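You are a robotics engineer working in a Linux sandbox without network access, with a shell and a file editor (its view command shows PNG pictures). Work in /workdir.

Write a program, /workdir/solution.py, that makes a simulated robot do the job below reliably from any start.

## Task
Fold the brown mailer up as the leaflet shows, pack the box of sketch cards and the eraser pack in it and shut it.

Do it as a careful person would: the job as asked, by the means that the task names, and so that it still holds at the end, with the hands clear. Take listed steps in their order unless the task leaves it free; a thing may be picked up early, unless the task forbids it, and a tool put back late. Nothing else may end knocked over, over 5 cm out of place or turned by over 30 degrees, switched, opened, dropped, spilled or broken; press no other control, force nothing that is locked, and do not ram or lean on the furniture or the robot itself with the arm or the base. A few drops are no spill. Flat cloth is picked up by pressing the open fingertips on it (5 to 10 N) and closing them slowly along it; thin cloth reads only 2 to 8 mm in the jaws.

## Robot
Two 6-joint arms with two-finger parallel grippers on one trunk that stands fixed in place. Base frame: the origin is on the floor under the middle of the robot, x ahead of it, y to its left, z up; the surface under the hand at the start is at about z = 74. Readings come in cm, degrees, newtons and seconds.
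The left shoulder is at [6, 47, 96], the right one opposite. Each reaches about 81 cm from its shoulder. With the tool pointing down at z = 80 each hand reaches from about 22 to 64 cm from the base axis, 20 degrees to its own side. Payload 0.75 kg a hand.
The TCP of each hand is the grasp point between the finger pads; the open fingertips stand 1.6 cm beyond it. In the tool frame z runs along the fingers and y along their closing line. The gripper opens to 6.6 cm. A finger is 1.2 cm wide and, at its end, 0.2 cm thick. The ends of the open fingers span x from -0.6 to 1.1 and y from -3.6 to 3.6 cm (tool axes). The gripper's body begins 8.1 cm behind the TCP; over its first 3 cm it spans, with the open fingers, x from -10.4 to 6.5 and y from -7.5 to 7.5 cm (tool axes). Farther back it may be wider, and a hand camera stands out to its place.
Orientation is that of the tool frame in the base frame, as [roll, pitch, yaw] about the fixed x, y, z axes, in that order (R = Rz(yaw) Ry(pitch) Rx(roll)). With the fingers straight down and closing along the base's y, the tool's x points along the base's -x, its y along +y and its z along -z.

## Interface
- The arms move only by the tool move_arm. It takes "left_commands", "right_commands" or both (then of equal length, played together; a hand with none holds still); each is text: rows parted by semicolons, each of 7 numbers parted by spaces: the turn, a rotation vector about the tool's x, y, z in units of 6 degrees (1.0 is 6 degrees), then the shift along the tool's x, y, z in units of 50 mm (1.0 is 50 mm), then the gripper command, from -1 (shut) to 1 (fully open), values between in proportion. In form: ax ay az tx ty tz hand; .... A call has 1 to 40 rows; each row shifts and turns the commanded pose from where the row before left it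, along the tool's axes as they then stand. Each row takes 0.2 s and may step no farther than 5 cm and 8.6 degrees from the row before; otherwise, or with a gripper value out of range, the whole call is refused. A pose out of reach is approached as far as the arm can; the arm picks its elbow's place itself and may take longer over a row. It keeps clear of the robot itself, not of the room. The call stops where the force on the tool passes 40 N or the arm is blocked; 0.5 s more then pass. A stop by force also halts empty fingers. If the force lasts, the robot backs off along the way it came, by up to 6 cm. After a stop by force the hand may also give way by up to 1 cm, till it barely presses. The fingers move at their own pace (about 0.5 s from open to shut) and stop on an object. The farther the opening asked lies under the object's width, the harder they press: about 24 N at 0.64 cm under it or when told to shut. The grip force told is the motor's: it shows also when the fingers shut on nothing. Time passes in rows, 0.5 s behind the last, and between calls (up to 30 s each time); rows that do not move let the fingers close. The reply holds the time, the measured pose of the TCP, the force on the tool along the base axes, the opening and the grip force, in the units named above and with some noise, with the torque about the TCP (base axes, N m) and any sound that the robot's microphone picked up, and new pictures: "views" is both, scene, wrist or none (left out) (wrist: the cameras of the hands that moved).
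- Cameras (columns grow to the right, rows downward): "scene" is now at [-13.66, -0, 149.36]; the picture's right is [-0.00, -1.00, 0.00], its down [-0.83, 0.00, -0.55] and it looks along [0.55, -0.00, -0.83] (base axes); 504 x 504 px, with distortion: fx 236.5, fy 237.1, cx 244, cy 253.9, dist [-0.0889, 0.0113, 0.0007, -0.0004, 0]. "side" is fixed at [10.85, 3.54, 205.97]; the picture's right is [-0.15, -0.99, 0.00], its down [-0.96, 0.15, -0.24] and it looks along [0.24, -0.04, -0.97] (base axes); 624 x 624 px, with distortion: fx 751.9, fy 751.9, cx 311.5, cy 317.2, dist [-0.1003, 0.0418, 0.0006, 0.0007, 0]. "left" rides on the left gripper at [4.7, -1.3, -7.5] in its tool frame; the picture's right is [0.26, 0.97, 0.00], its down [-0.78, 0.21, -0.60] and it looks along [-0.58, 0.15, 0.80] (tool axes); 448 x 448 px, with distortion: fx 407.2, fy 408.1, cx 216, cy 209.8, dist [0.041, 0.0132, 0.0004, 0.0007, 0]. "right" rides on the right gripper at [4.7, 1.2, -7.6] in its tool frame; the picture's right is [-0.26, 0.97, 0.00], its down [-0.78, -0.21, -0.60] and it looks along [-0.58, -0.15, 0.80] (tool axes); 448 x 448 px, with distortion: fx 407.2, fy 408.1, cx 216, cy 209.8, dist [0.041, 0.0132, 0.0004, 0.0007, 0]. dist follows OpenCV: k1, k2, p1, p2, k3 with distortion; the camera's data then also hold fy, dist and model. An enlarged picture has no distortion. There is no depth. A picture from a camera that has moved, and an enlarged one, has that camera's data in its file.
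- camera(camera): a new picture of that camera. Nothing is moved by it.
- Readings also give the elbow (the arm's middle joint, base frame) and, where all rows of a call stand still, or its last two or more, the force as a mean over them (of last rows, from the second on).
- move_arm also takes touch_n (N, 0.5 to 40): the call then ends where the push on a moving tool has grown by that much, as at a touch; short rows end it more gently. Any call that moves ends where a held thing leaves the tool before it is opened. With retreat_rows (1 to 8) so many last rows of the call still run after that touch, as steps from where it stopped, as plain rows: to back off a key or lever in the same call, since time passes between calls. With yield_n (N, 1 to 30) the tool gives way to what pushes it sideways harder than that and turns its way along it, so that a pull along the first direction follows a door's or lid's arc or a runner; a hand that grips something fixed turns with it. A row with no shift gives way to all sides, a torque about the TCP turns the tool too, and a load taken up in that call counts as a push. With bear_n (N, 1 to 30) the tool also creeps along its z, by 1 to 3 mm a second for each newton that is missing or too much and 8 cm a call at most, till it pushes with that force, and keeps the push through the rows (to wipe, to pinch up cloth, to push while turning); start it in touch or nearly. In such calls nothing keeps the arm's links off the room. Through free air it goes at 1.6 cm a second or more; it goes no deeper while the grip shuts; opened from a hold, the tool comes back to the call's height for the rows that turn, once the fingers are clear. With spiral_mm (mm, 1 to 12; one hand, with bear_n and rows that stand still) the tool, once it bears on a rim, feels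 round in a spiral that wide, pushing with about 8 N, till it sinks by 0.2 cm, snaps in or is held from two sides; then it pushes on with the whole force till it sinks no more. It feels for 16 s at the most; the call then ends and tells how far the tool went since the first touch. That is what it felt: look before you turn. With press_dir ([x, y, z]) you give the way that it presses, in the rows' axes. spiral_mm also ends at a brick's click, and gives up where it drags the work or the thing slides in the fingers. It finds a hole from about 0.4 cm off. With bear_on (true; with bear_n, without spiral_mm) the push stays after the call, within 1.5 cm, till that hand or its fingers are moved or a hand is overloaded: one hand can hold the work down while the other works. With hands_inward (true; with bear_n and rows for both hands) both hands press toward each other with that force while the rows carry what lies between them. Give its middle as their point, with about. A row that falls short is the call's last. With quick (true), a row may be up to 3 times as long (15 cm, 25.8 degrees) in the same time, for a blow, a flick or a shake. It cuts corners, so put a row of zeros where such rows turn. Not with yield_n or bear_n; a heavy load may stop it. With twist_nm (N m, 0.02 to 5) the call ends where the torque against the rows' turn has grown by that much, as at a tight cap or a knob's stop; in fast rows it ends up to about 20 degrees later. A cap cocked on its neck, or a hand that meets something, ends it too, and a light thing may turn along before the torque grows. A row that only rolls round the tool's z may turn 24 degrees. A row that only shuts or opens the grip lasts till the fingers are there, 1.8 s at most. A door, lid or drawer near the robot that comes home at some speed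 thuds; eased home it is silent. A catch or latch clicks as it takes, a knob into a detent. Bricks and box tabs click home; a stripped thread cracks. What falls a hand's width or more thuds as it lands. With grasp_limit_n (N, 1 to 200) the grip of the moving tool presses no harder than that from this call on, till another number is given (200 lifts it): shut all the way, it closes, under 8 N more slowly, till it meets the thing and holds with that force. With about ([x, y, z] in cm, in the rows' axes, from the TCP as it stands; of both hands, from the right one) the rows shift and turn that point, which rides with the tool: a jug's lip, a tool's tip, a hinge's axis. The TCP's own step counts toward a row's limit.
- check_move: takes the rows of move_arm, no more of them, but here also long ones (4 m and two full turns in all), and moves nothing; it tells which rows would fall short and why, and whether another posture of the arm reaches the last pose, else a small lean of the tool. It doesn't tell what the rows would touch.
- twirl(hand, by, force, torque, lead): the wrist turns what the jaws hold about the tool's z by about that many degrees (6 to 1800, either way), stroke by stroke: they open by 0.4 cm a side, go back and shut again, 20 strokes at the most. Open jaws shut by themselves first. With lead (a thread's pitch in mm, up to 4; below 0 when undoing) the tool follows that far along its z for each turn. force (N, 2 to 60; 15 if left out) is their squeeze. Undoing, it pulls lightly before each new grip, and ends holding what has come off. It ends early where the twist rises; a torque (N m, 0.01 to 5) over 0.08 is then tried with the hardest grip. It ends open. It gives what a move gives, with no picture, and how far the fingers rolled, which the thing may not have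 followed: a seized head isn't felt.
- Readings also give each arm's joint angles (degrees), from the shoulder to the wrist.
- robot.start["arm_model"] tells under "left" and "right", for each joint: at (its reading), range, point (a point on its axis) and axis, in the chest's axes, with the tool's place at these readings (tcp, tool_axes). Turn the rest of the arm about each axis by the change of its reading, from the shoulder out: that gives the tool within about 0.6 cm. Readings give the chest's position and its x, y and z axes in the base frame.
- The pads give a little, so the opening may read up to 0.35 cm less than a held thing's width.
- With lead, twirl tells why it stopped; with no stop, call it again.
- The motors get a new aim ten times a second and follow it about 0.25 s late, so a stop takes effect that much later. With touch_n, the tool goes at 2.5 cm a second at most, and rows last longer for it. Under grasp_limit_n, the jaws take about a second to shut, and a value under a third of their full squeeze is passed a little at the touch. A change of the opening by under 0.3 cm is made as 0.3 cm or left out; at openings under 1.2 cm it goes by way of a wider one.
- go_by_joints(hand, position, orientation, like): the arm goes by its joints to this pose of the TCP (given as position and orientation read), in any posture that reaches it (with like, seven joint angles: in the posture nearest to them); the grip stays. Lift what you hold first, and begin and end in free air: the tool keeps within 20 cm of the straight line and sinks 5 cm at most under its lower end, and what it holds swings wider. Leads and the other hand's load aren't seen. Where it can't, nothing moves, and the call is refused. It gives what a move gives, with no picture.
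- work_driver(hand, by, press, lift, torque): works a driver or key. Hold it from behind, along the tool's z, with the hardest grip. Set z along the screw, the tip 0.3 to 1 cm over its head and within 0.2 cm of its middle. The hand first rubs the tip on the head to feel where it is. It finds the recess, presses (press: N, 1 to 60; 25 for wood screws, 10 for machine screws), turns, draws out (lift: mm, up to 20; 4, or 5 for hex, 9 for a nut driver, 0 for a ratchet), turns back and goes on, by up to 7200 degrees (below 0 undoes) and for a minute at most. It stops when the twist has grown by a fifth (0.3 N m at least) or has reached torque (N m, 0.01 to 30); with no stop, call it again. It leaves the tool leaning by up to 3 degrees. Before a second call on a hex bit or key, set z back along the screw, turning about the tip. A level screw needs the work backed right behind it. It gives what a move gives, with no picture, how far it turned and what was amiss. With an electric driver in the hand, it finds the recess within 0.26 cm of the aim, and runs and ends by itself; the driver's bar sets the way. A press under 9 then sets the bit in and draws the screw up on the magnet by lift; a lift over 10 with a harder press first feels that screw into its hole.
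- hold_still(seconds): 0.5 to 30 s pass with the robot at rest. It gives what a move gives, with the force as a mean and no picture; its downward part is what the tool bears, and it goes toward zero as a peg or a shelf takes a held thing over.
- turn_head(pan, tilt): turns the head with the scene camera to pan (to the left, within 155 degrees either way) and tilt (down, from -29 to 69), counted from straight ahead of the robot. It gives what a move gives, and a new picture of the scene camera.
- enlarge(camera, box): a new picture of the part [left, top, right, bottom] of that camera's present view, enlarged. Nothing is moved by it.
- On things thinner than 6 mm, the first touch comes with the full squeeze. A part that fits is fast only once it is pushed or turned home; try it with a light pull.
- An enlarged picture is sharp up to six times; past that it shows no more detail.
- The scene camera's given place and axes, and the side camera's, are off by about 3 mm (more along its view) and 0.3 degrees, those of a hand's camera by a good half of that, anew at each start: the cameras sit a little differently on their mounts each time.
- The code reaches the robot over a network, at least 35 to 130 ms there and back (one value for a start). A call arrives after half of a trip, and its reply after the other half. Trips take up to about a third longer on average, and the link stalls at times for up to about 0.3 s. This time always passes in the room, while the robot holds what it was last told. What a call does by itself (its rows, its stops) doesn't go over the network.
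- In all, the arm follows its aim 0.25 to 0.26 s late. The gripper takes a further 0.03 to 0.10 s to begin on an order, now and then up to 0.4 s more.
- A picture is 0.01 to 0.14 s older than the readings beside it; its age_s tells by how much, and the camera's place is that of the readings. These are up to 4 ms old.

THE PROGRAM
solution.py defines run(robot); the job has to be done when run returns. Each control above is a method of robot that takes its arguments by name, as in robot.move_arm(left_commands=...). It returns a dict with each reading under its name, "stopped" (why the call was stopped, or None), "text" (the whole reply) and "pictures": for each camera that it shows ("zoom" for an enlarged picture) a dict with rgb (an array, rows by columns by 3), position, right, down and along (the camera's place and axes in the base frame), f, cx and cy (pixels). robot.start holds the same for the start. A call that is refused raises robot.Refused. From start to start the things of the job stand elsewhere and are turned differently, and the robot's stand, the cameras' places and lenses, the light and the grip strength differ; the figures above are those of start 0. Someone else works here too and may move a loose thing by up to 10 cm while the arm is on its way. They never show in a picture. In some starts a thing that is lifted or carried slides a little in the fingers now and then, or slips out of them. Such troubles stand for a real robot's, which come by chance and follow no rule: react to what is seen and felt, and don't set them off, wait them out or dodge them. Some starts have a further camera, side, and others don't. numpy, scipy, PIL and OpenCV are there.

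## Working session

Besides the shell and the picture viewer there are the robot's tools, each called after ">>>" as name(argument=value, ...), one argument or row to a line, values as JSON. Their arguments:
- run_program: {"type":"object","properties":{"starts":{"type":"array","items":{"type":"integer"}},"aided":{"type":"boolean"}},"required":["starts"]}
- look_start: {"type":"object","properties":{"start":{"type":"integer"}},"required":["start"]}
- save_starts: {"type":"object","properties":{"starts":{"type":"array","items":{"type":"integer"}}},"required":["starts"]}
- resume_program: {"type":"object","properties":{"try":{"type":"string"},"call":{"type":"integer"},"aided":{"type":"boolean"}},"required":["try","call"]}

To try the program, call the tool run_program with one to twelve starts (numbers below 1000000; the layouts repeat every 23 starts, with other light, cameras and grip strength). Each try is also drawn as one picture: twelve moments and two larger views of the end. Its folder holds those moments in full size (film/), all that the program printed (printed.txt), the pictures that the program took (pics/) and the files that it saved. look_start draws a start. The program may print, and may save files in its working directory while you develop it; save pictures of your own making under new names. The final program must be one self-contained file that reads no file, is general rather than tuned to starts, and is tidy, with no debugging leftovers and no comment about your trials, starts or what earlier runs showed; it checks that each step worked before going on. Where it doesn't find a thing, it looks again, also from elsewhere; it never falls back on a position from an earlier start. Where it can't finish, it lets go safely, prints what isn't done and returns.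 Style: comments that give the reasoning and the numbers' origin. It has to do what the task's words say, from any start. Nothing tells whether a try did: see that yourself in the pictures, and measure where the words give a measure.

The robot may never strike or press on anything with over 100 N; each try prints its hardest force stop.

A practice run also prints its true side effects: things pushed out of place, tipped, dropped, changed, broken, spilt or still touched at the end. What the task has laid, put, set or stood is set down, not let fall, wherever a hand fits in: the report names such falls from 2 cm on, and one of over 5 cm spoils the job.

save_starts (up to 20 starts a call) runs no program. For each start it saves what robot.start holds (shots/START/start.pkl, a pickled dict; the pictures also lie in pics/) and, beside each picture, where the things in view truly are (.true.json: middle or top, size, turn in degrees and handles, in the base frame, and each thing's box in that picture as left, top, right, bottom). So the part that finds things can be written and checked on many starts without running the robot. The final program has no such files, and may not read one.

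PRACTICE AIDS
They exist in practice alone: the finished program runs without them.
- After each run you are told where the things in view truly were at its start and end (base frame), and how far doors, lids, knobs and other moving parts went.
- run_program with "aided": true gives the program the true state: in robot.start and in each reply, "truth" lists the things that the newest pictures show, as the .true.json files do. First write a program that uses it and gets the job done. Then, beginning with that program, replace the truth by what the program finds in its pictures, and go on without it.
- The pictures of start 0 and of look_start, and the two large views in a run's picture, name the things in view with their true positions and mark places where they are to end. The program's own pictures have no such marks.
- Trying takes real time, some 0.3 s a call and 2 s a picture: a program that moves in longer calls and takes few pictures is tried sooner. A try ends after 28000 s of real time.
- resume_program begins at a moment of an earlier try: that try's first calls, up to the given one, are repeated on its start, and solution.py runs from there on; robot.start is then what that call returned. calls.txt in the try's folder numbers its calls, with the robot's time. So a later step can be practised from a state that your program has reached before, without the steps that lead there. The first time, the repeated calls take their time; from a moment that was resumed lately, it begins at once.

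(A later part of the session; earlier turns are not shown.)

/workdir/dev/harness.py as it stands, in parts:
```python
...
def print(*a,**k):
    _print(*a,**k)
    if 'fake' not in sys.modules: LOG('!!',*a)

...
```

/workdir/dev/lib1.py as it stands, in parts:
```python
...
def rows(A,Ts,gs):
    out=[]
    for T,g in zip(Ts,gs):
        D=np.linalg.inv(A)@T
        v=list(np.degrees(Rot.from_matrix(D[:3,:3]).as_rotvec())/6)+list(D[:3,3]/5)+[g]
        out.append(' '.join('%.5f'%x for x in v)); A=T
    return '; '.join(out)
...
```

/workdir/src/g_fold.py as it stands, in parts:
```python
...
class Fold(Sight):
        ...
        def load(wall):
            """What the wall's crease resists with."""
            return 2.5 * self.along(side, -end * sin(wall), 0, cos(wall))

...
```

```bash
cd /workdir; cat src/g_fold.py; cat src/f_sight.py
```

```text
# ---------------------------------------------------------------------------
# Folding the tray. A crease springs back to about 0.6 of the angle at which it
# was held for 12 s, so whatever is to stay upright is first bent far beyond.
# Poses are worked out for the left side and mirrored for the right.
# ---------------------------------------------------------------------------

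SET_TIME = 14           # seconds for which a crease is held
END = {"front": -1, "back": 1}      # the sign of u at each of these walls


def blend(x, table):
    """Interpolate the rows of a table by its first column."""
    table = np.array(table, float)
    return [np.interp(x, table[:, 0], column) for column in table[:, 1:].T]


def steps(a, b, size=10):
    """Angles from a to b, so close that the straight lines between them keep within 1 mm of a crease's arc."""
    return list(np.linspace(a, b, int(np.ceil(abs(b - a) / size)) + 1))


def edgewise(end, swivel):
    """A hand that pinches a flat panel from its left edge; the wrist swivels toward the given end."""
    return turn(Z, -end * swivel) @ np.array([[end, 0, 0], [0, 0, -1], [0, end, 0]])


class Fold(Sight):
    """The steps that make a tray of the blank. Each ends by noting the angles that it expects."""

    def locked(self, side):
        return side in self.latched and self.angles["outer", side] > 80

    def drag(self, goal):
        """Move the mailer to the pose goal, with a hand pressed on each side of it.

        It is first slid and then turned between the hands: about a fingertip that stands still it hardly turns.
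        """
        def spot(s):
            if self.locked(s):
                return pose([-2.5, s * 9.0, RIM_TOP], aim(s, 24, -5, 90))
            if self.angles["outer", s] > 12:
                return pose([-1.7, s * 4.5, CARD], aim(s, 22, -8, 90))
            return pose([4 if self.angles["back"] < 10 else 0, s * 13, CARD], aim(s, 18, 0, 0))     # under its middle

        def at(s, M):
            """Over the flat blank the hands need not turn with it."""
            return M @ spot(s) if self.angles["front"] > 30 else pose((M @ spot(s))[:3, 3], spot(s)[:3, :3])

        middle, press = (spot(LEFT) + spot(RIGHT))[:3, 3] / 2, -7 * Z
        slid = shifted(self.M, apply(goal, middle) - apply(self.M, middle))
        above = {s: self.along(s, 0, 3 * self.locked(s), 8) for s in SIDES}
        self.come({s: [shifted(at(s, self.M), f * above[s]) for f in (1, 1 / 8)] for s in SIDES}, 0)
        self.arms.move({s: [at(s, self.M)] * 2 for s in SIDES}, push={s: [0 * Z, press] for s in SIDES}, speed=0.5)
        for A, B in ((self.M, slid), (slid, between(slid, goal, 1.2))):     # the fingertips slip by a fifth of a turn
            way = {s: (at(s, B) - at(s, A))[:3, 3] for s in SIDES}
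            # The table's friction, some 3 N, would hold the soft arms back by a centimetre.
            self.arms.move({s: [at(s, between(A, B, f)) for f in shares(4)] for s in SIDES}, speed=0.8,
                           push={s: press + 3 * way[s] / max(1, norm(way[s])) for s in SIDES})
        slack = {s: shifted(self.arms[s].goal, -self.arms[s].lag * [1, 1, 0]) for s in SIDES}
        self.leave({s: [T, T, shifted(T, above[s] / 8), shifted(T, above[s])] for s, T in slack.items()},
                   push={s: [press, 0 * Z] for s in SIDES})
        self.M = goal

    def pry_ear(self, side, name):
        """Raise a flat ear by the friction of a fingertip on its cut edge.

        Nothing gets under board that lies flat. Bent by 44 degrees, the ear's end stays about 1.4 cm up.
        """
        opening, force, top, outward = 4.2, 3.5, 44, self.along(side, 0, 1, 0)

        def at(angle, beyond=0.0):
            tip = apply(about([0, EAR_V, CARD / 2], turn(X, angle)), [END[name] * 8.0, 14.42 + beyond, 0.0])
            return finger(self.place(side, *tip, aim(side, 10 - 0.57 * angle, 0, 0)), opening, outward)

        self.hold(-side, self.place(-side, END[name] * 8.3, 6, CARD, aim(-side, 25, 0, -90)), 3.0)
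        self.come({side: [shifted(at(0, 0.6), 8 * Z), shifted(at(0, 0.6), Z)]}, opening)
        self.arms.move({side: [at(0, 0.6), at(0, 0.6), at(0), at(0)]}, speed=0.3,
                       push={side: [0 * Z, -2 * Z, -2 * Z, -force * outward]})
        angles = steps(0, top, 4)
        self.arms.move({side: [at(a) for a in angles]}, speed=0.25,
                       push={side: [self.along(side, 0, -force * cos(a), -force * sin(a)) for a in angles]})
        self.arms.move({side: [at(top), at(top, 1.0)]}, push={side: 0 * Z}, speed=0.5)
        self.leave({side: [shifted(at(top, 1.5), 6 * Z)]})
        self.unhold(-side)

    def raise_wall(self, side, name):
        """Get a finger under the ear that is pried up, pinch it, and swing the front or back wall up by it."""
        end, ear, first, peak = END[name], (name + " ear", LEFT), max(0, self.angles[name]), 135
        grasp = [3.7, 1.6]              # the fingertips' distance from the wall's crease and from the ear's

        def bend(wall):
            """The ear's angle that keeps the hand above the table."""
            return np.interp(wall, (30, 60, 90, 150), (29, 17, 2, -28))

        @noted(self, lambda wall: {name: wall, (ear[0], side): bend(wall)})
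        def at(wall):
            F = panel_frames({name: wall, ear: bend(wall)})[ear]
            tip = [end * (HALF_U + grasp[0]), EAR_V + grasp[1], CARD / 2]
            return self.M @ mirrored(side, F @ pose(tip, edgewise(end, 36)))

        @noted(self, lambda wall, angle, *more: {name: max(wall, first), (ear[0], side): angle})
        def scoop(wall, angle, u, depth, opening, under=0.0):
            """The lower finger under the ear. It rises on its way in: pushed along the table, it would jam."""
            tip = folded(ear, {name: max(wall, first), ear: angle}, end * u, EAR_V + depth, -CARD / 2 - under)
            tip[2] = max(tip[2], np.interp(depth, (4.6, 6.3), (0.6, 0.4)))
            return finger(pose(apply(self.M, tip * [1, side, 1]), at(taken)[:3, :3]), opening, -Z)

        def load(wall):
            """What the wall's crease resists with."""
            return 2.5 * self.along(side, -end * sin(wall), 0, cos(wall))

        taken = max(30, first)
        # The other hand holds the floor down, leaning away from the wall's swing, near the end of its reach.
        v, R = (0, aim(-side, 0, -30, 0)) if name == "back" else (1, aim(-side, 0, -17, 180))
        self.hold(-side, self.place(-side, -1, v + side * self.lane / 4, CARD, R), OPEN)
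        start = scoop(0, 0, 8.4, 6.3, 3.5, 0.5)
        self.come({side: [shifted(start, 8 * Z), shifted(start, 0.8 * Z)]}, 3.5)
        self.arms.move({side: [start, scoop(0, 0, 8.4, 4.6, 3.5, 0.5), scoop(0, 20, 8.5, 4.3, 3.5, 0.3),
                               scoop(0, 36, 8.7, 4.0, 3.5, 0.1), scoop(0, 38, 9.6, 1.6, 3.5, 0.1),
                               scoop(4, 36, 9.6, 1.6, 2.2), scoop(16, 33, 9.6, 1.6, 1.5),
                               scoop(30, 30, 9.6, 1.6, 1.3), at(taken)]},
                       grip={side: [3.5] * 5 + [2.2, 1.5, 1.3, 0]},
                       push={side: [0 * Z] * 5 + [load(0), load(taken)]}, speed=0.4, rest=2)
        self.expect_card(side)
        for a, b in ((taken, max(taken, 55)), (max(taken, 55), 90)):
            self.arms.move({side: [at(w) for w in steps(a, b)]}, push={side: [load(w) for w in steps(a, b)]}, speed=0.6)
            # The ear slips in the fingers while it lines up with them.
            u, v, w = apply(inv(self.M), self.arms[side].now[:3, 3]) * [end, side, 1] - [HALF_U, EAR_V, CARD / 2]
            grasp[:] = u * cos(b) + w * sin(b), v / cos(bend(b))
        self.expect_card(side)
        self.arms.move({side: at(90)}, push={side: -3 * Z})     # from here on this hand keeps the floor down itself
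        self.unhold(-side)
        self.arms.move({side: [at(w) for w in steps(90, peak)]}, speed=0.6)
        self.robot.hold_still(seconds=5)
        self.arms.move({side: [at(w) for w in steps(peak, 75)]}, speed=0.6)
        self.arms.move({side: [at(75)] * 2}, push={side: 0 * Z}, grip={side: [0, 3.5]}, rest=1)
        self.leave({side: [at(75) @ pose(-8 * Z)]})
        self.angles[name], self.angles[ear[0], side] = 72, 0

    def set_wall(self, name, goal):
        """Slide the mailer to goal by a raised wall's ears, then bend the wall so far over that it stays upright."""
        end, ear, first, peak = END[name], (name + " ear", LEFT), self.angles[name], 161
        bent, least = {s: self.angles[ear[0], s] for s in SIDES}, np.interp(first, (60, 90), (15, -10))

        def bend(side, wall):
            """The ears turn back as the wall goes down, which keeps the wrists above the table."""
            return np.interp(wall, (min(first, 95), 120, 160), (np.clip(bent[side], least, 15), -26, -44))

        @noted(self, lambda side, wall: {name: wall, **{(ear[0], s): bend(s, wall) for s in SIDES}})
        def at(side, wall):
            F = panel_frames({name: wall, ear: bend(side, wall)})[ear]
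            return self.M @ mirrored(side, F @ pose([end * (HALF_U + 3.7), EAR_V + 1.3, CARD / 2], edgewise(end, 33)))

        def swing(a, b):
            self.arms.move({s: [at(s, w) for w in steps(a, b)] for s in SIDES}, speed=0.6,
                           push={s: [-np.interp(w, (85, 110, 150), (0, 3, 6)) * Z for w in steps(a, b)] for s in SIDES})

        self.come({s: [shifted(at(s, first) @ pose(-7 * Z), 5 * Z), at(s, first) @ pose(-6 * Z)] for s in SIDES}, 3.8)
        self.arms.move({s: at(s, first) for s in SIDES}, speed=1.2)
        self.pinch(*SIDES)
        start, ways = self.M, []
        for f in shares(4):
            self.M = between(start, goal, f)
            ways.append({s: at(s, first) for s in SIDES})
        self.arms.move({s: [way[s] for way in ways] for s in SIDES}, speed=0.7)
        swing(first, peak)
        self.robot.hold_still(seconds=SET_TIME)
        swing(peak, 92)
        self.arms.move({}, grip={s: 3.5 for s in SIDES}, push={s: 0 * Z for s in SIDES}, rest=2)
        # The hands rise before they back out, as their cameras hang lower than the top of the easel's foot.
        self.leave({s: [shifted(at(s, 92), 3 * Z), shifted(at(s, 92) @ pose(-7 * Z), 4 * Z)] for s in SIDES})
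        self.angles.update({name: 91, **{(ear[0], s): -15 for s in SIDES}})

    def hold_floor(self, side):
        """Hold the tray down from inside, leaning out of the other hand's way."""
        self.hold(side, self.place(side, -1.7, 3.2, CARD, aim(side, 22, -8, 90)))

    def fold_ear(self, side, name):
        """Sweep an ear round with one finger and pinch it flat against its wall; it springs back to a right angle."""
        end, ear, wall = END[name], (name + " ear", LEFT), self.angles[name]

        def gap(bend):
            """The other finger passes the wall's end with 1.5 cm to spare, then keeps just outside the wall."""
            return np.interp(bend, (45, 75, 100, 120, 150), (4.4, 5.4, 5.2, 3.6, 2.3))

        @noted(self, lambda bend: {(ear[0], side): max(bend, 0)})
        def at(bend):
            height, radius, lean = blend(bend, ((60, 1.5, 4.0, 45), (140, 2.9, 2.8, 59 if name == "back" else 45)))
            tip = folded(ear, {name: wall, ear: bend}, end * (HALF_U + height), EAR_V + radius, -CARD)
            tip[2] = max(tip[2], 1.3)
            # At first the hand leans away from the robot's plate, and in the end as the wall does.
            back = np.interp(bend, (0, 60, 120), (12 if name == "front" else 0, 0, end * (90 - wall)))
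            R = turn(Y, back) @ aim(LEFT, lean, 0, -90)
            return self.M @ mirrored(side, finger(pose(tip, R), gap(bend), -end * X))

        def sweep(a, b):
            bends = steps(a, b, 15)
            self.arms.move({side: [at(b) for b in bends]}, grip={side: [gap(b) for b in bends]}, speed=0.8)

        first = min(self.angles[ear[0], side], 60) - 25
        wide = shifted(at(first), self.along(side, 0.3 + 1.6 * end, 0, 0))      # well behind the ear's far end
        self.come({side: [shifted(wide @ pose(-6 * Z), 5 * Z), wide @ pose(-5 * Z)]}, gap(0))
        self.arms.move({side: wide}, speed=1)
        self.expect_at(side, within=1.2)
        sweep(first, 90)
        self.expect_at(side, within=1.8)
        sweep(90, 150)
        self.expect_at(side, within=1.5)
        self.arms.move({}, grip={side: 0}, rest=3)
        sweep(150, 75)
        self.leave({side: [at(75) @ pose(-9 * Z)]})
        self.angles[ear[0], side] = 92

    def lift_side(self, side):
        """Bend a side wall up, so that it stays well clear of the table.

        The other hand tilts the blank by its front wall, to let a finger in under the edge;
        it leans out by 20 degrees, which spares its arm 3 cm of reach.
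        """
        other, opening, top = -side, 3.5, 85

        @noted(self, lambda angle, *more: {("outer", side): angle})
        def at(angle, beyond=0.0):
            radius, lean = blend(angle, ((0, 9.9, 42), (40, 8.8, 40), (85, 8.5, 25)))
            tip = [-3.2, HALF_V + (radius + beyond) * cos(angle), max(0.4, radius * sin(angle))]
            return finger(self.place(side, *tip, aim(side, lean, 0, 0)), opening, -Z)

        wall = self.place(other, -HALF_U - 2.7 * cos(self.angles["front"]), 2.5, 2.8, aim(other, 20, 0, 90))
        tilted = shifted(about(wall[:3, 3], turn(self.along(side, side, 0, 0), 3)) @ wall, 1.5 * Z)
        self.come({other: [shifted(wall, 8 * Z), shifted(wall, 3.5 * Z)],
                   side: [shifted(at(0, 2.6), 8 * Z), shifted(at(0, 2.6), 2 * Z)]}, opening)
        self.arms.move({other: wall, side: at(0, 2.6)}, speed=1)
        self.pinch(other)
        self.arms.move({other: tilted}, speed=0.4)
        self.arms.move({side: at(0)}, speed=0.5)
        self.arms.move({side: [at(10), at(20)], other: wall}, push={other: [0 * Z, -6 * Z]}, speed=0.5)
        self.arms.move({side: [at(a) for a in steps(20, top)]}, speed=0.8)
        self.arms.move({side: [at(a) for a in steps(top, 30)] + [at(30) @ pose(-5 * Z)]}, speed=1.5)
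        self.arms.move({}, grip={other: opening}, push={other: 0 * Z}, rest=1)
        self.leave({s: [shifted(self.arms[s].goal, 8 * Z)] for s in SIDES})
        self.angles["outer", side] = 37

    def roll_side(self, side):
        """Stand a side wall up, roll its inner half over the ears and latch it.

        The upper finger leads the inner wall round; from half way the lower one holds the outer wall upright.
        A waypoint holds the wall's angle, the inner wall's roll, where along it the upper finger is,
        the hand's lean and twist, and the opening.
        """
        def creases(wall, roll, side=LEFT):
            rim = np.interp(roll, (0, 20, 113, 180), (0, 11, 99, 95))       # the rim's crease gives first
            return {("outer", side): wall, ("rim", side): rim, ("inner", side): roll - rim}

        def touch(wall, roll, u=0.0):
            """Half way the finger leads nearer to the crease, so that the lower one passes 2 cm outside the rim."""
< truncated 20 characters > np.interp(roll, (20, 35, 87, 113), (4.1, 3.5, 3.5, 4.1))
            return folded(("inner", LEFT), creases(wall, roll), u, 15.3 + radius, -CARD)

        @noted(self, lambda wall, roll, *more: creases(wall, roll, side))
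        def at(wall, roll, u, lean, twist, opening):
            T = pose(touch(wall, roll, u), aim(LEFT, lean, 0, twist - 180))
            return self.M @ mirrored(side, finger(T, opening, Z - Y))

        def upright(roll):
            _, v, w = touch(90, roll)
            lean = np.clip(np.degrees(np.arctan2(w - 3.2, 9.5 - v)), 0, 30)
            twist = np.interp(lean, (15, 30), (0, 24))
            span = np.interp(roll, (61, 87, 100), (12, 10.2, 9.5)) - v      # to where the lower finger is to be
            return 90, roll, -2.4, lean, twist, min(OPEN, span / cos(lean) / cos(twist))

        first, inward = min(self.angles["outer", side], 60) - 12, 0 * Z
        bent = self.angles["rim", side] + self.angles["inner", side]
        if bent < 20:           # the fingers begin side by side, to keep the hand's body off the table
            rising = (first, 0, -2.4, 50, 85, 1.3), (first + 20, 15, -2.4, 48, 75, 1.3), (90, 20, -2.4, 36, 40, OPEN)
        elif bent < 65:         # a wall that is bent already is met farther in, and gives by some 25 degrees more
            rising = (first, bent, -2.4, 30, 48, OPEN), (90, bent + 25, -2.4, 30, 24, OPEN)
        else:                   # sprung back from a full roll, it is so limp that the lower finger has to stand it up
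            rising, inward = ((first + 5, 114, 0.2, 40, 50, OPEN), upright(102)), self.along(side, 0, -3, 0)
        way = [(a, *blend(a, rising)) for a in steps(rising[0][0], 90)]
        rolling = [upright(max(roll, way[-1][1])) for roll in steps(35, 165, 13)]
        start = at(*way[0])
        self.latched.discard(side)
        self.hold_floor(-side)
        self.come({side: [shifted(start, self.along(side, 0, 5, 8)), shifted(start, self.along(side, 0, 4, 0))]},
                  way[0][-1])
        for part in (way, rolling[:5], rolling[5:8], rolling[8:]):
            # The lower finger has to rub down the outer wall, against about 7 N.
            self.arms.move({side: [at(*p) for p in part]}, grip={side: [p[-1] for p in part]}, speed=0.6,
                           push={side: [inward - np.interp(p[1], (90, 135), (0, 7)) * Z for p in part]})
            self.expect_at(side, within=3)
        self.latch_side(side)
        self.unhold(-side)
        self.angles.update({("outer", side): 89.5, ("rim", side): 84, ("inner", side): 95})

    def latch_side(self, side):
        """Pinch the wall that the fingers have rolled in till its tabs click into the floor, and let go."""
        def rocked(lean):
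            return self.place(side, -2.4, 8.97, 1.3, aim(side, lean, 0, 180))

        self.arms.move({side: rocked(-3)}, grip={side: 2.0}, push={side: 0 * Z}, speed=0.4)
        # The tabs drag on the floor on their way to the slots: rocking the pinch with a light lift gets them on.
        for _ in range(3):
            self.arms.move({}, grip={side: 0}, rest=1)
            self.arms.move({side: rocked(5)}, push={side: 2 * Z}, speed=0.25, rest=2)
            if self.arms[side].width < 1.2:         # two walls with an ear between them
                self.latched.add(side)
                break
            self.arms.move({side: rocked(-3)}, grip={side: self.arms[side].width + 0.3}, push={side: 0 * Z}, speed=0.4)
        self.arms.move({side: rocked(-6)}, push={side: -6 * Z}, speed=0.25, rest=2)
        self.arms.move({side: rocked(0)}, grip={side: 1.6}, push={side: 0 * Z}, rest=2)
        self.arms.move({}, grip={side: 3}, rest=1)
        self.leave({side: [rocked(0) @ pose(-10 * Z)]})

    def press_rim(self, side):
        """Press the tabs a last millimetre into their slots; an upright hand bears on the rim's inner edge."""
        self.hold(side, self.place(side, -3, 8.85, RIM_TOP, aim(side, 0, -20, 78)), force=12)
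        self.unhold(side)
        self.angles.update({("rim", side): 87, ("inner", side): 93})


# ---------------------------------------------------------------------------
# Looking at the room, the mailer and the things to be packed
# ---------------------------------------------------------------------------

class Item:
    """A thing to be packed.

    side is the hand that takes it. tint and brightness, against the table's, tell it from the grey
    robot and the dark blue cup. waits is where it is set aside (x, y, yaw), clear of the hands' ways
    and handy for packing; goes is its place in the tray (u, v).
    """

    def __init__(self, name, size, side, tint, brightness, waits, goes):
        self.name, self.size, self.side = name, np.array(size), side
        self.tint, self.brightness = tint, brightness
        self.waits, self.goes = waits, goes
        self.pose, self.on_edge = None, False
        self.missed_at = None           # where a hand's camera last failed to see it

    def colour(self, view, palette):
        """1 where the view has the thing's tint, -1 where not."""
        return palette.tinted(view, self.tint, 0.62 * norm(self.tint))

    def shape(self, on_edge):
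        return self.size[[0, 2, 1]] if on_edge else self.size


def make_items():
    """They lie side by side in the tray, a finger's room apart, leaving 2.5 cm for each wing and 2 for the flap."""
    return (Item("the box of sketch cards", (9.2, 5.6, 1.8), RIGHT, GREY, 1.05, (50, -38, -25), (1.0, -2.4)),
            Item("the eraser pack", (5.6, 4.0, 1.8), LEFT, BLUE, 0.68, (27.5, 33, 80), (0.35, 3.4)))


LEAFLET = 42.4          # its width, as measured in a picture
# The creases that are fitted together; each group's first one carries the others.
GROUPS = ([[name] + [(name + " ear", s) for s in SIDES] for name in ("back", "front")]
          + [[("outer", s), ("inner", s)] for s in SIDES] + [["lid", "tuck"] + [("wing", s) for s in SIDES]])


class Sight(Setup):
    """Keeps the model true to the pictures."""

    def survey(self):
        """Measure where the table begins, and where the easel to the left and the leaflet behind the work stand."""
        view, palette = self.overview(), self.palettes[HEAD]
        blank = cv2.dilate(view.covered(outlines_of(frames_of(self.M, {}))).astype(np.uint8), np.ones((5, 5))) > 0
        wood = (palette.card(view) > 0) & ~blank
        # The easel and the leaflet's drawings are brown too, and are not to be taken for the mailer later.
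        self.backdrop = view, cv2.dilate(wood.astype(np.uint8), np.ones((4, 4)))

        def least(values, where, out_of_the_way):
            return float(values[where].min()) if where.any() else out_of_the_way

        easel = cv2.morphologyEx(from_above(view, wood), cv2.MORPH_OPEN, np.ones((5, 5))) > 0.5
        easel &= (GRID_X > 30) & (GRID_X < 57) & (GRID_Y > 15)
        self.easel_y = least(GRID_Y, easel, 70.0)
        self.easel_x = least(GRID_X, easel & (GRID_Y < self.easel_y + 8), 85.0)
        white = from_above(view, (palette.tinted(view, GREY) > 0) & (view.bright > 1.2 * palette.bright))
        white *= (GRID_Y < self.easel_y) & (GRID_X > 55)
        self.leaflet_x = least(GRID_X[:, 0], white.sum(1) * GRID > 20, 85.0)        # wider than the things to be packed
        foot = (white * (np.abs(GRID_X - self.leaflet_x - 3) < 3)).sum(0)
        self.leaflet_y = float(GRID_Y[0, np.convolve(foot, np.ones(round(LEAFLET / GRID)), "same").argmax()])
        green = from_above(view, (palette.tinted(view) > 0) & (view.bright > 0.6 * palette.bright))
        self.table_x = least(GRID_X[:, 0], (green * (GRID_Y > 15)).sum(1) * GRID > 12, 0.0)

    def room(self, P):
        """How far the nearest of some points keeps from the easel, the things beside it and the leaflet.

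        Each is taken as a box of its size, counted from the easel's near right corner.
        """
        x, y, z = (P - [self.easel_x, self.easel_y, TABLE]).T
        beside = np.abs(P[:, 1] - self.leaflet_y) - LEAFLET / 2
        return min(np.maximum.reduce([-x, x - 13, -y, z - 4.5]).min(),          # the easel's foot
                   np.maximum.reduce([7.5 - x, x - 12, -y, z - 16.5]).min(),    # its board
                   np.maximum.reduce([-13 - x, 9 - y, z - 6.5]).min(),          # the cup before it
                   np.maximum(22 - y, z - 7).min(),                             # what lies farther left
                   np.maximum(19 + 0.3 * z - x, 14 - y).min(),                  # its own leaflet
                   np.maximum(self.leaflet_x + 0.3 * z - P[:, 0], beside).min())        # the leaflets lean back

    def free_table(self):
        """Where in a map of the table a thing may show. The leaflet and the easel's board look wider farther up."""
        behind = GRID_X - self.leaflet_x
        leaflet = (behind > -1.5) & (np.abs(GRID_Y - self.leaflet_y) < LEAFLET / 2 + 1 + 0.3 * behind)
        easel = (GRID_X > self.easel_x) & (GRID_Y > self.easel_y - 1 + np.clip(GRID_X - self.easel_x - 13, 0, 6))
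        return (GRID_X > PLATE_X + 3) & (GRID_X < 80) & ~leaflet & ~easel

    def card_evidence(self, M, angles, margin=3.5):
        view, palette = self.zoom(np.vstack(outlines_of(frames_of(M, angles))), margin), self.palettes[HEAD]
        return Evidence(view, palette.card(view), palette.clear(view) & ~view.borrowed(*self.backdrop), M[:3, 3])

    def misfit(self, evidence, M, angles):
        """The area of card that shows beside the model, and of table that shows within it, by over 4 mm."""
        view, palette = evidence.view, self.palettes[HEAD]
        covered = view.covered(outlines_of(frames_of(M, angles))).astype(np.uint8)
        slack = np.ones((2 * round(0.4 * evidence.scale) + 1,) * 2)
        wrong = (cv2.dilate(covered, slack) == 0) & (palette.card(view) > 0) \
            | (cv2.erode(covered, slack) > 0) & (palette.tinted(view) > 0)
        return (wrong & evidence.known).sum() / evidence.scale ** 2

    def stand_aside(self, by):
        """Move the hands outward (or inward) from their parking places, as they may hide something."""
        self.park()
        self.arms.move({s: shifted(self.parked(s), [2, s * by, 5]) for s in SIDES})

    def look(self, creases=()):
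        """Measure the mailer's pose and angles anew.

        Where the model does not fit to within half an ear's area, look wider, doubt all creases,
        and at last look with the hands elsewhere.
        """
        M, angles = self.M, self.angles
        for aside in (0, 10):
            if aside:
                self.stand_aside(aside)
            for margin, groups in ((3.5, [creases]), (3.5, [creases]), (16, GROUPS), (3.5, GROUPS)):
                evidence, before = self.card_evidence(M, angles, margin), M
                for group in groups:
                    M, angles = fit_mailer(evidence, M, angles, group)
                if margin < 5 and norm(M[:3, 3] - before[:3, 3]) < 2.5 and self.misfit(evidence, M, angles) < 15:
                    self.M, self.angles = M, angles
                    return
        raise Trouble("the mailer is not in a shape that is recognised")

    def follow(self):
        """Measure the mailer's pose alone, in the midst of a step that may have shifted it by a centimetre or two."""
        self.M, _ = fit_mailer(self.card_evidence(self.M, self.angles), self.M, self.angles, ())

    def expect_unmoved(self):
        """Someone may have moved the mailer while the hands were on their way, unless one of them holds it down."""
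        if not any(hand.push.any() for hand in self.arms.hands.values()):
            M, gain = fit_pose(self.card_evidence(self.M, self.angles), self.M, self.angles)
            if gain > 10 and (norm(M[:3, 3] - self.M[:3, 3]) > 0.7 or abs(yaw_of(inv(self.M) @ M)) > 3.5):
                raise Trouble("the mailer has been moved")

    def in_tray(self, A):
        u, v, _ = (inv(self.M) @ A)[:3, 3]
        return self.angles["front"] > 60 and abs(u) < HALF_U and abs(v) < HALF_V

    def search_views(self, side):
        """Ever other views of the table, with their cameras: the head's, then a hand's, which sees behind the lid."""
        yield HEAD, self.overview()
        for aside in (10, -9):
            self.stand_aside(aside)
            yield HEAD, self.overview()
        for s in (side, -side):
            for x, y, spin in ((32, 27, 0), (42, 24, -60)):
                way = self.arms[s].swing(pose([x, s * y, TABLE + 30], aim(s, 5, 0, spin)))
                yield s, self.hand_view(s, self.arms.move({s: way}, free=True, views="wrist"))
            self.park()

    def find(self, item):
        """Note where a thing lies: roughly by its colour in a map of the table, then finely by its edges."""
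        for tries, (camera, view) in enumerate(self.search_views(item.side)):
            palette = self.palettes[camera]
            seen = (item.colour(view, palette) > 0) & (view.bright > item.brightness * palette.bright)
            seen = from_above(view, seen, TABLE + item.size[2]) * self.free_table()
            A, score = seek(seen, [(CORNERS * item.size)[FACES[-1], :2]], range(0, 180, 15))
            # In full view a thing scores 0.6 to 0.9. The tray's walls may hide half of it; a hand can make way.
            if score > (0.25 if tries or self.in_tray(A) else 0.55):
                break
        else:
            raise Trouble("%s was not found" % item.name)
        if camera == HEAD:
            view = self.zoom(A[:3, 3], 12)
        known = palette.clear(view)
        if self.in_tray(A):
            A = shifted(A, CARD * Z)
            known &= ~view.covered([outlines_of(frames_of(self.M, self.angles))[NAMES.index("front")]])
        evidence = Evidence(view, item.colour(view, palette), known, A[:3, 3])
        fits = [(*fit_box(evidence, moved(A, [0, 0, yaw]), item.shape(on_edge)), on_edge)
                for on_edge in (False, True) for yaw in (0, 60, 120)]
        item.pose, _, item.on_edge = max(fits, key=lambda fit: fit[1] - 4 * fit[2])     # in doubt, it lies flat
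        if tries:
            self.park()

    def close_look(self, item):
        """A thing's pose as the hand above it sees it: the open fingers clear the box of cards by only 5 mm."""
        view, palette = self.hand_view(item.side), self.palettes[item.side]
        evidence = Evidence(view, item.colour(view, palette), palette.clear(view), item.pose[:3, 3])
        A, score = fit_box(evidence, item.pose, item.shape(item.on_edge))
        if score > 0.4 * item.shape(item.on_edge)[:2].prod() and norm(A[:3, 3] - item.pose[:3, 3]) < 2 \
                and abs(yaw_of(inv(item.pose) @ A)) < 15:
            return A
        if item.missed_at is not None and norm(item.missed_at - item.pose[:3, 3]) < 0.7:
            return item.pose            # the scene camera has found it there again: a wall hides it from the hand
        item.missed_at = item.pose[:3, 3]
        raise Trouble("%s is not where it was seen" % item.name)
```

```bash
cd /workdir; cat src/z_run.py; cat dev/harness.py; cat /tmp/J.py; cat dev/mk.sh dev/final.sh dev/brief.sh; cat dev/dry.py
```

```text
def run(robot):
    job = Job(robot)
    stages = job.stages()
    for k, (_, stage) in enumerate(stages):
        try:
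            stage()
        except Exception as trouble:        # whatever it is, the hands have to let go and get clear
                job.withdraw()
            print("Stopped, as %s. Not done: %s." % (trouble, "; ".join(what for what, _ in stages[k:])))
            return
    print("The mailer is folded, packed and shut.")
# ---- development harness
import pickle, glob, os, copy, traceback
np.set_printoptions(precision=2, suppress=True, linewidth=200)
TN={'front wall':'front','back wall':'back','lid':'lid'}
for _s in SIDES:
    for _a,_b in (('outer wall','outer'),('wall top','rim'),('inner wall','inner'),('front ear','front ear'),('back ear','back ear'),('lid wing','wing')): TN[NAME[_s]+' '+_a]=(_b,_s)
def short(n): return n if isinstance(n,str) else ''.join(w[0] for w in n[0].split()).upper()+{'outer':'u','rim':'m','inner':'n','wing':'g'}.get(n[0],'')+'LR'[n[1]<0].lower()
class Tap:
    def __init__(s,robot,n=0):
        s._r=robot; s.start=robot.start; s.Refused=robot.Refused; s.n=n; s.truth={}; s.fresh={}; s.t=0; s.note(robot.start)
    def note(s,r):
        s.t=r.get('t',s.t)
        for t in r.get('truth') or []:
            n=t['name'].replace('brown mailer ',''); n=TN.get(n,'tuck' if 'tuck' in n else n); s.truth[n]=t; s.fresh[n]=s.n
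        if r.get('stopped') or 'heard' in r.get('text',''): LOG('   keys',[k for k in r if not k.startswith(('left_','right_'))])
        if 'text' in r:
            for l in r['text'].split('\n'):
                if l and not l.startswith(('left_','right_','left joints','right joints','t:','chest','head','picture')) and 'it has an f' not in l and 'stops so far' not in l and 'truth' not in l: LOG('   >>',l[:200])
    def __getattr__(s,name):
        def f(**k):
            s.n+=1; r=getattr(s._r,name)(**k); s.note(r); return r
        return f
_LOGF=[None]; _print=print
def LOG(*a):
    if _LOGF[0] is None: _LOGF[0]=open('log.txt','w')
    _print(*a,file=_LOGF[0],flush=True)
def true_M(job):
    t=job.robot.truth['brown mailer']; return flat_pose(t['centre'][0],t['centre'][1],74.,t['yaw']+90)
def true_angles(job): return {k:v['now'] for k,v in job.robot.truth.items() if 'now' in v}
def T(job,label='',cam='scene',half=20):
    if cam=='scene': job.zoom(apply(job.M,[2,0,3]),half)
    elif cam=='side':
        c=View(job.side_pic); Q=apply(inv(c.given),apply(job.M,[2,0,3])); x,y=c.pixels(Q); d=half/Q[2]*c.f[0]
        job.robot.enlarge(camera='side',box=[int(x-d),int(y-d),int(x+d),int(y+d)])
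    elif cam: job.robot.camera(camera=cam)
    R=job.robot; t=R.truth.get('brown mailer')
    if t: LOG('T#%d'%R.n,label,t['centre'],t['yaw']+90,'tilt',t['tilt'],' '.join('%s=%.0f%s'%(short(k),v['now'],'' if R.fresh[k]==R.n else '?') for k,v in sorted(R.truth.items(),key=lambda kv:str(kv[0])) if 'now' in v and abs(v['now'])>.5))
def S(job,*sides):
    for s in sides:
        h=job.arms[s]; Mi=inv(job.M)
        LOG('  #%d'%job.robot.n,NAME[s][0],'at',(Mi@h.now)[:3,3],'lag',Mi[:3,:3]@h.lag,'F',Mi[:3,:3]@h.force,'o',h.width,'w%d'%h.q_read[4])
def save(job,name):
    r=job.robot; job.__dict__.pop('_mis',0); job.robot=job.arms.robot=None
    pickle.dump((to_plain(job.__dict__),r.n,r.truth),open('state_%s.pkl'%name,'wb')); job.robot=job.arms.robot=r
    LOG('saved',name,'call',r.n,'t',r.t)
def to_plain(o):
    if isinstance(o,dict): return {k:to_plain(v) for k,v in o.items()}
    if isinstance(o,(list,tuple)): return type(o)(to_plain(v) for v in o)
    if type(o).__name__ in globals() and hasattr(o,'__dict__'): return {'__cls__':type(o).__name__,'d':to_plain(o.__dict__)}
    return o
def from_plain(o):
    if isinstance(o,dict):
        if '__cls__' in o:
            x=object.__new__(globals()[o['__cls__']]); x.__dict__=from_plain(o['d']); return x
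        return {k:from_plain(v) for k,v in o.items()}
    if isinstance(o,(list,tuple)): return type(o)(from_plain(v) for v in o)
    return o
def load(robot,cls,run,name):
    d,n,truth=pickle.load(open(glob.glob('/workdir/runs/%s*/state_%s.pkl'%(run,name))[0],'rb'))
    job=object.__new__(cls); job.__dict__=from_plain(d); job.robot=job.arms.robot=Tap(robot,n)
    job.arms.__dict__.setdefault('adrift',job.arms.__dict__.pop('stopped',{1,-1})); job.arms.__dict__.setdefault('cramped',False); job.arms.__dict__.setdefault('clicks',0); job.__dict__.setdefault('leaflet_y',0)
    for h in job.arms.hands.values(): h.__dict__.setdefault('barred',[])
    for k,v in truth.items(): job.robot.truth.setdefault(k,v); job.robot.fresh.setdefault(k,0)
    return job
def fresh(robot,cls):
    job=cls(Tap(robot)); return job
T_=T
def noted(job,angles): return lambda f:f
def Q(job,s,label=''):
    h=job.arms[s]; LOG('  q',label,h.q_read.astype(int),'err',h.q_goal-h.q_read,'way',h.way.round(0).astype(int),'lag',h.lag,'F',h.force)
def truth_pose(job):
    R=job.robot; A=[];B=[]; F=panel_frames(true_angles(job))
    for k,t in R.truth.items():
        if 'pivot' in t and R.fresh[k]==R.n and k in PANELS and (PANELS[k].parent=='floor' or k[0] in('rim','inner') and abs(R.truth.get(('outer',k[1]),{}).get('now',99))<5):
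            A.append(apply(F[PANELS[k].parent],PANELS[k].hinge)[:2]); B.append(t['pivot'][:2])
    t=R.truth['brown mailer']; A=np.array(A+[[0,0]]); B=np.array(B+[t['centre'][:2]])
    f=lambda x:np.r_[(A@turn(Z,x[2])[:2,:2].T+x[:2]-B).ravel()/.04,(x[2]-t['yaw']-90)/.3]
    return least_squares(f,[*t['centre'][:2],t['yaw']+90],loss='soft_l1').x
def sync(job,label='',off=(-.67,0,-.45)):
    T(job,label); x=truth_pose(job)+off; job.M=flat_pose(x[0],x[1],74,x[2]); job.angles=true_angles(job)
def true_item(job,name,off=(-.67,0)):
    t=job.robot.truth[name]; return flat_pose(t['centre'][0]+off[0],t['centre'][1]+off[1],74,t['yaw'])

# ---- automatic log of the moves
import sys
JOB=[None]; WATCH=set()
_move=Arms.move
def logged_move(self,paths,grip=None,push=None,**k):
    fr=sys._getframe(1); names=[]
    while fr and len(names)<2:
        if fr.f_code.co_name not in('<lambda>','step','until','logged_move'): names.append((fr.f_code.co_name,fr.f_lineno))
        fr=fr.f_back
    job=JOB[0]
    try: return _move(self,paths,grip,push,**k)
    finally:
        if job is not None and not getattr(job,'dry',0):
            Mi=inv(job.M) if job.M is not None else np.eye(4); o=''
            for s in SIDES:
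                if s in paths or s in (grip or {}) or s in (push or {}):
                    h=self[s]; f=lambda v,d:' '.join('%.*f'%(d,x) for x in v)
                    o+=' | %s %s lag %s F %s o%.2f'%(NAME[s][0],f((Mi@h.now)[:3,3],1),f(Mi[:3,:3]@h.lag,1),f(Mi[:3,:3]@h.force,0),h.width)
            LOG('  #%d %s:%d<%s%s'%(job.robot.n,*names[0],names[1][0],o))
            if names[0][0] in WATCH or names[1][0] in WATCH and names[0][0] not in('leave','come'): T(job,'')
Arms.move=logged_move
DATA=[]
def pack_view(v): return dict(png=cv2.imencode('.png',v.rgb)[1],f=v.f,centre=v.centre,dist=v.dist,given=v.given,pose=v.pose)
def keep(job,kind,**more):
    """a record for working on the vision offline"""
    R=job.robot; DATA.append(dict(kind=kind,n=R.n,views=[pack_view(v) for v in VIEWS],hands=[(h.now,h.opening) for h in job.arms.hands.values()],
        truth=copy.deepcopy(R.truth),fresh=dict(R.fresh),D=getattr(job,'D',None),palettes={k:dict(vars(p)) for k,p in job.palettes.items()},**more))
    pickle.dump(DATA[-1],open('data2.pkl','ab')); DATA.clear(); VIEWS.clear()
VIEWS=[]
TRUE_NAME={RIGHT:'box of sketch cards',LEFT:'eraser pack'}
def aided_M(job):
    x=truth_pose(job); return job.D@flat_pose(x[0],x[1],74,x[2])
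def aided_item(job,item):
    t=job.robot.truth[TRUE_NAME[item.side]]; return job.D@flat_pose(t['centre'][0],t['centre'][1],t['foot_top_z'][0],t['yaw'])
def P3(T): return '(%.2f %.2f %.1f)'%(T[0,3],T[1,3],yaw_of(T))
class Logged:
    """uses no truth; logs it where there is some"""
    def zoom(self,*a):
        v=super().zoom(*a); VIEWS.append(v); return v
    def hand_view(self,*a):
        v=super().hand_view(*a); VIEWS.append(v); return v
    def prepare(self):
        super().prepare(); self.D=None
        if self.robot.truth: x=truth_pose(self); self.D=self.M@inv(flat_pose(x[0],x[1],74,x[2])); LOG('D',P3(self.D))
        LOG('M',P3(self.M),'easel %.1f %.1f leaflet %.1f table %.1f'%(self.easel_x,self.easel_y,self.leaflet_x,self.table_x))
        for s in SIDES: LOG('offsets',self.arms[s].offsets,'mount',self.arms[s].mount[:3,3])
        for k,p in self.palettes.items(): LOG('palette',k,np.array(list(vars(p).values()))*[100,100,1,100,100])
        keep(self,'prepare',M=self.M)
    def misfit(self,*a):
        m=super().misfit(*a); self._mis=getattr(self,'_mis',[])+[round(float(m),1)]; return m
    def look(self,creases=()):
        prior=dict(M0=self.M,angles0=dict(self.angles),creases=list(creases)); self._mis=[]; VIEWS.clear()
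        try: super().look(creases)
        finally:
            R=self.robot; ta=true_angles(self); o=''
            if self.D is not None: o='err '+P3(inv(aided_M(self))@self.M)+' tilt %s'%R.truth['brown mailer']['tilt']
            LOG('LOOK #%d t%.0f'%(R.n,R.t),P3(self.M),o,'misfit',self._mis,' '.join('%s=%.0f'%(short(k),a)+('/%.0f'%ta[k] if R.fresh.get(k)==R.n and abs(ta[k]-a)>3 else '') for k,a in self.angles.items() if k in creases or abs(a-prior['angles0'][k])>3 or R.fresh.get(k)==R.n and abs(ta[k]-a)>7))
            keep(self,'look',M=self.M,angles=dict(self.angles),**prior)
    def expect_unmoved(self):
        VIEWS.clear()
        try: super().expect_unmoved()
        finally:
            if VIEWS:
                if self.D is not None and norm((aided_M(self)-self.M)[:3,3])>.5: LOG('UNMOVED? true',P3(aided_M(self)),'taken',P3(self.M))
                keep(self,'unmoved',M=self.M,angles=dict(self.angles))
    def find(self,item):
        VIEWS.clear()
        try: super().find(item); LOG('FIND',item.name,P3(item.pose),'in M',P3(inv(self.M)@item.pose),'edge'*item.on_edge,'true %s tilt %s'%(P3(aided_item(self,item)),self.robot.truth[TRUE_NAME[item.side]]['tilt']) if self.D is not None else '')
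        finally: keep(self,'find',side=item.side,A=item.pose,M=self.M,angles=dict(self.angles))
    def close_look(self,item):
        VIEWS.clear(); A=None
        try: A=super().close_look(item); LOG('CLOSE',P3(inv(item.pose)@A)); return A
        finally: keep(self,'close',side=item.side,A0=item.pose,A=A,on_edge=item.on_edge)
def play_stages(job,first=0,last=99):
    JOB[0]=job
    for k,(_,stage) in list(enumerate(job.stages()))[first:last+1]:
        LOG('==== stage',k)
        try: stage()
        except Trouble as e: print('NOT DONE:',e); return
        save(job,'s%d'%k)
    print('all done, t=%.0f'%job.robot.t)

def print(*a,**k):
    _print(*a,**k)
    if 'fake' not in sys.modules: LOG('!!',*a)

def load_at(robot,cls,run,name,n):
    """the job as it was after the look that ended at call n"""
    job=load(robot,cls,run,name); f=open(glob.glob('/workdir/runs/%s*/data2.pkl'%run)[0],'rb')
    while True:
        r=pickle.load(f)
        if r['kind']=='look' and r['n']==n: break
    job.M,job.angles=r['M'],r['angles']; job.robot.n=n
    s=job.robot._r.hold_still(seconds=0.5)
    for h in job.arms.hands.values(): h.read(s); h.opening=h.width; h.adopt(h.forward(h.q_read+h.sag))
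    return job
class J(Logged,Job):
    def follow(self):
        b=self.M; super().follow(); LOG('FOLLOW',P3(b),P3(self.M),'err',P3(inv(aided_M(self))@self.M) if self.D is not None else '')
#!/bin/bash
# build a development solution.py from src/*, the harness and the experiment on stdin
cd /workdir; cat src/[a-y]_*.py dev/harness.py - > solution.py; python3 -m py_compile solution.py; rm -rf __pycache__
#!/bin/bash
# build the final solution.py
cd /workdir; cat src/*.py | grep -v '^ *@noted(' > solution.py; python3 -m py_compile solution.py; rm -rf __pycache__
awk 'length>120{print FNR": "length}' solution.py; wc -l solution.py
#!/bin/bash
# brief.sh NNN : troubles, and looks that are far off the truth or fit badly
cd /workdir; python3 - "$1" <<'PY'
import sys,glob,re
for d in sorted(glob.glob('runs/%s_*'%sys.argv[1])):
    L=open(d+'/log.txt').read().split('\n'); out=[]; st=''; looks=0
    for k,l in enumerate(L):
        if l.startswith('===='): st=l.split()[-1]; looks=0
        if l.startswith('M '): print('==',d[5:],l)
        if l.startswith(('!!','UNMOVED')): print('  s'+st,l[:150],'<',L[k-1].strip()[:110] if 'done' not in l else '')
        if l.startswith('LOOK'):
            looks+=1
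            m=re.search(r'err \((\S+) (\S+) (\S+)\)',l); mis=eval(re.search(r'misfit (\[.*?\])',l).group(1))
            far=[x for x in re.findall(r'(\w+)=(-?\d+)/(-?\d+)',l) if abs(int(x[1])-int(x[2]))>12 and not(st=='11' and x[0][:2] in('Wg','In','FE','BE') and looks>2)]
            if m and (max(abs(float(m.group(1))),abs(float(m.group(2))))>.45 or abs(float(m.group(3)))>1.5) or len(mis)!=1 or mis[0]>10 or far or looks>{'3':4,'4':3,'5':1,'6':1,'7':2,'8':2,'9':1,'10':1,'11':3}.get(st,2): print('  s'+st,l[:170])
PY
#!/usr/bin/env python3
"""dry.py <<EOF ... script using j ... EOF : runs the program's motions with ideal arms and reports tight places."""
import sys; sys.path.insert(0,'/workdir/dev'); import fake,numpy as np,cv2,traceback,pickle
G=fake.source(); globals().update({k:v for k,v in G.items() if k[0]!='_'})
NOTES=[]; SHOTS=[]; OBST={}; ONLY=[]
def noted(job,angles):
    def deco(f):
        def g(*a,**k):
            T=f(*a,**k); NOTES.append((T,angles(*a,**k))); return T
        return g
    return deco
G['noted']=noted
for n in ('S','T_','T','LOG','sync'): globals()[n]=G[n]=lambda *a,**k:None
def hand_cloud(T,o,k=3): return np.vstack([apply(P,fake.PARTS[a]['S'][::k]) for a,P in fake.part_poses(T,o).items()])
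def card_gaps(M,ang,T,o):
    F=panel_frames(ang); PP=fake.part_poses(T,o); out={}; c=apply(T,[0,0,-11])
    tips=[apply(T,[0,sg*o/2,0]) for sg in (1,-1)]
    for n in F:
        W=apply(M@F[n],fake.panel_samples(G,n)); W=W[np.linalg.norm(W-c,axis=1)<15]
        if not len(W): continue
        for a,P in PP.items():
            V=W[np.linalg.norm(W-tips[a=='f-'],axis=1)>1.7] if a[0]=='f' else W
            if len(V):
                d=fake.sd(a,P,V).min()-.125
                if d<(.1 if a[0]=='f' else 1.0): out[short(n)+'/'+(a[0] if a[0]=='f' else a)]=min(d,out.get(short(n)+'/'+a[0],9))
    return out
class DryArms(Arms):
    def __init__(s,job):
        s.job=job; s.hands=fake.hands(G); s.quiet=False; s.carrying=False; s.adrift=set(); s.cramped=False; s.clicks=0
        for k,h in s.hands.items():
            A=job.parked(k); h.q_goal=h.q_read=h.inverse(A,h.at); h.opening=h.width=OPEN; h.sag=np.zeros(6)
    def play(s,rows,options):
        rows={k:[x[:2] for x in r] for k,r in rows.items()}; n=len(next(iter(rows.values()))); bad={}
        def low(key,v,i):
            if v<bad.get(key,(99,))[0]: bad[key]=(v,i)
        for i in range(n):
            for k,r in rows.items():
                h=s[k]; T,o=r[i]; q=h.inverse(T,h.q_goal); t=NAME[k][0]+':'
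                if np.abs(q-h.q_goal).max()>22: low(t+'jump',-np.abs(q-h.q_goal).max(),i)
                h.q_goal=h.q_read=q; h.opening=o; h.width=max(o,getattr(s,'held',.25))
                reach=norm(T[:3,3]-21.55*T[:3,2]-[6,k*47,96]); m=np.minimum(q-h.limits[:,0],h.limits[:,1]-q)
                if reach>57.5: low(t+'reach',58.5-reach,i)
                if m.min()<10: low(t+'limit%d'%(m.argmin()+1),m.min(),i)
                if q[4]<15: low(t+'pitch',q[4],i)
            if s.quiet or (i%2 and i<n-1): continue
            ang=dict(s.job.angles)
            for k,r in rows.items():
                if NOTES:
                    d=[norm(N[:3,3]-r[i][0][:3,3])+norm(N[:3,:3]-r[i][0][:3,:3]) for N,_ in NOTES]
                    if min(d)<1: ang.update(NOTES[int(np.argmin(d))][1])
            for k,h in s.hands.items():
                T,o=h.goal,h.opening; t=NAME[k][0]+':'
                if k in rows or ang!=s.job.angles:
                    for key,v in card_gaps(s.job.M,ang,T,o).items(): low(t+key,v,i)
                if k in rows:
                    d,a,w=fake.hand_room(T,o)
                    if d<(1.5 if w=='plate' else .8): low(t+w+'/'+a,d,i)
                    if OBST:
                        W=hand_cloud(T,o)
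                        for nm,(B,size) in OBST.items():
                            d=(np.abs(apply(inv(B),W)-[0,0,size[2]/2])-np.array(size)/2).max(1).min()
                            if d<3: low(t+nm,d,i)
            hh=fake.hand_hand(s[1].goal,s[1].opening,s[-1].goal,s[-1].opening)
            if hh[0]<2.5: low('HH/%s/%s'%hh[1:],hh[0],i)
            s.last=ang
        if ONLY: bad={k:v for k,v in bad.items() if any(o in k for o in ONLY)}
        if bad:
            fr=[f for f in traceback.extract_stack() if f.name not in('move','play','<module>','logged_move')]
            print('%s:%s<%s [%d]'%(fr[-1].name if fr else '',(fr[-1].lineno if fr else 0),fr[-2].name if len(fr)>1 else '',n),' '.join('%s=%.1f@%d'%(k,*v) for k,v in bad.items()))
        return {'stopped':None}
    def take(s,reply,moved): pass
class Dummy:
    def __getattr__(s,n): return lambda **k:{}
def dry(cls,x=34,angles=None,lane=0):
    j=object.__new__(cls); j.lane=lane; j.latched=set(); j.easel_x=43.5; j.easel_y=lane+34; j.leaflet_x=65; j.leaflet_y=0; j.table_x=22; j.expect_unmoved=lambda:None; j.close_look=lambda it:it.pose; j.expect_held=lambda it:None; j.M=flat_pose(x,lane,74,0); j.angles={**{n:0. for n in PANELS if n!='floor'},**(angles or {})}; j.arms=DryArms(j); j.robot=Dummy(); j.dry=True; return j
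def snap(j,ang=None): SHOTS.append((j.M,{**j.angles,**(ang or {})},[(h.goal,h.opening) for h in j.arms.hands.values()]))
exec(sys.stdin.read())
if SHOTS: cv2.imwrite('/workdir/pics/m.png',np.vstack([fake.draw(G,M,a,h,size=300) for M,a,h in SHOTS])[...,::-1])
```

```bash
cd /workdir; ls runs | tail -40 | tr '\n' ' '; echo; python3 - <<'PY'
import glob,pickle,re,os
for d in sorted(glob.glob('runs/*')):
    n=int(d[5:8])
    if n<80 or not os.path.exists(d+'/data2.pkl'): continue
    f=open(d+'/data2.pkl','rb'); rows=[]
    while True:
        try: r=pickle.load(f)
        except Exception: break
        if r['kind']=='look' and 'lid' in r.get('creases',[]) and r['truth']:
            t=r['truth']; g=lambda k:t.get(k,{}).get('now',-1)
            if 15<g('lid')<60 or (g(('wing',1))>30 and g('lid')<60):
                rows.append('lid %.0f wings %.0f %.0f rims %.0f %.0f back %.0f/%.0f'%(g('lid'),g(('wing',1)),g(('wing',-1)),g(('rim',1)),g(('rim',-1)),r['angles0']['back'],g('back')))
    if rows: print(d[5:],' | '.join(rows[:3]))
PY
```

```text
097_start22 098_start139 098_start142 098_start35 098_start41 098_start43 098_start44 098_start45 099_start161 099_start162 099_start163 099_start164 099_start165 099_start166 099_start167 099_start168 099_start179 099_start181 099_start182 099_start183 100_start166 100_start182 100_start24 100_start27 100_start41 100_start44 101_start41 101_start45 102_start41 103_start41 104_start11 104_start17 104_start21 104_start4 104_start5 104_start9 105_start41 105_start45 105_start48 105_start57 
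082_start54 lid -1 wings 77 77 rims 80 80 back 88/88
082_start69 lid -1 wings 77 77 rims 80 80 back 88/90
082_start70 lid 0 wings 80 80 rims 80 80 back 90/89
082_start71 lid -1 wings 77 77 rims 80 80 back 88/90
082_start72 lid 2 wings 83 83 rims 80 80 back 91/90
082_start74 lid -2 wings 76 77 rims 80 79 back 88/90
082_start78 lid 0 wings 83 83 rims 80 80 back 90/90
087_start52 lid 1 wings 78 78 rims 80 80 back 91/89
087_start75 lid 0 wings 78 78 rims 80 80 back 90/90
087_start76 lid -1 wings 77 77 rims 80 80 back 88/90
087_start77 lid -1 wings 78 78 rims 81 80 back 89/90
087_start79 lid -0 wings 77 77 rims 80 79 back 88/90
087_start92 lid 1 wings 80 80 rims 80 80 back 91/90
087_start93 lid -0 wings 78 78 rims 80 80 back 90/90
087_start96 lid 1 wings 78 78 rims 80 80 back 90/90
092_start100 lid 1 wings 77 77 rims 81 80 back 90/90
092_start101 lid 1 wings 78 78 rims 80 80 back 90/90
092_start103 lid 1 wings 78 78 rims 80 80 back 90/90
092_start116 lid -0 wings 78 78 rims 81 80 back 90/90
092_start119 lid 1 wings 80 80 rims 80 80 back 90/90
092_start94 lid -0 wings 78 78 rims 80 80 back 88/90
092_start95 lid -2 wings 77 77 rims 80 80 back 88/90
092_start97 lid -0 wings 78 78 rims 80 80 back 90/90
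098_start139 lid -2 wings 76 76 rims 80 81 back 86/90
098_start142 lid -2 wings 77 77 rims 80 80 back 87/90
098_start35 lid -2 wings 77 77 rims 80 80 back 88/90
098_start41 lid 0 wings 78 78 rims 80 80 back 90/90
098_start43 lid 0 wings 78 78 rims 80 80 back 90/90
098_start44 lid 0 wings 77 77 rims 81 80 back 90/90
098_start45 lid -0 wings 77 77 rims 80 80 back 90/90
101_start41 lid 1 wings 82 81 rims 80 80 back 92/90
101_start45 lid -1 wings 77 77 rims 81 81 back 88/90
105_start41 lid -1 wings 75 75 rims 90 90 back 86/90 | lid 28 wings 51 51 rims 95 95 back 86/90 | lid 15 wings 51 51 rims 94 94 back 86/90
105_start45 lid -0 wings 75 51 rims 90 92 back 90/90 | lid 16 wings 76 76 rims 90 92 back 90/90
105_start48 lid 1 wings 76 76 rims 90 89 back 89/90
105_start57 lid 1 wings 76 76 rims 91 90 back 89/90
```

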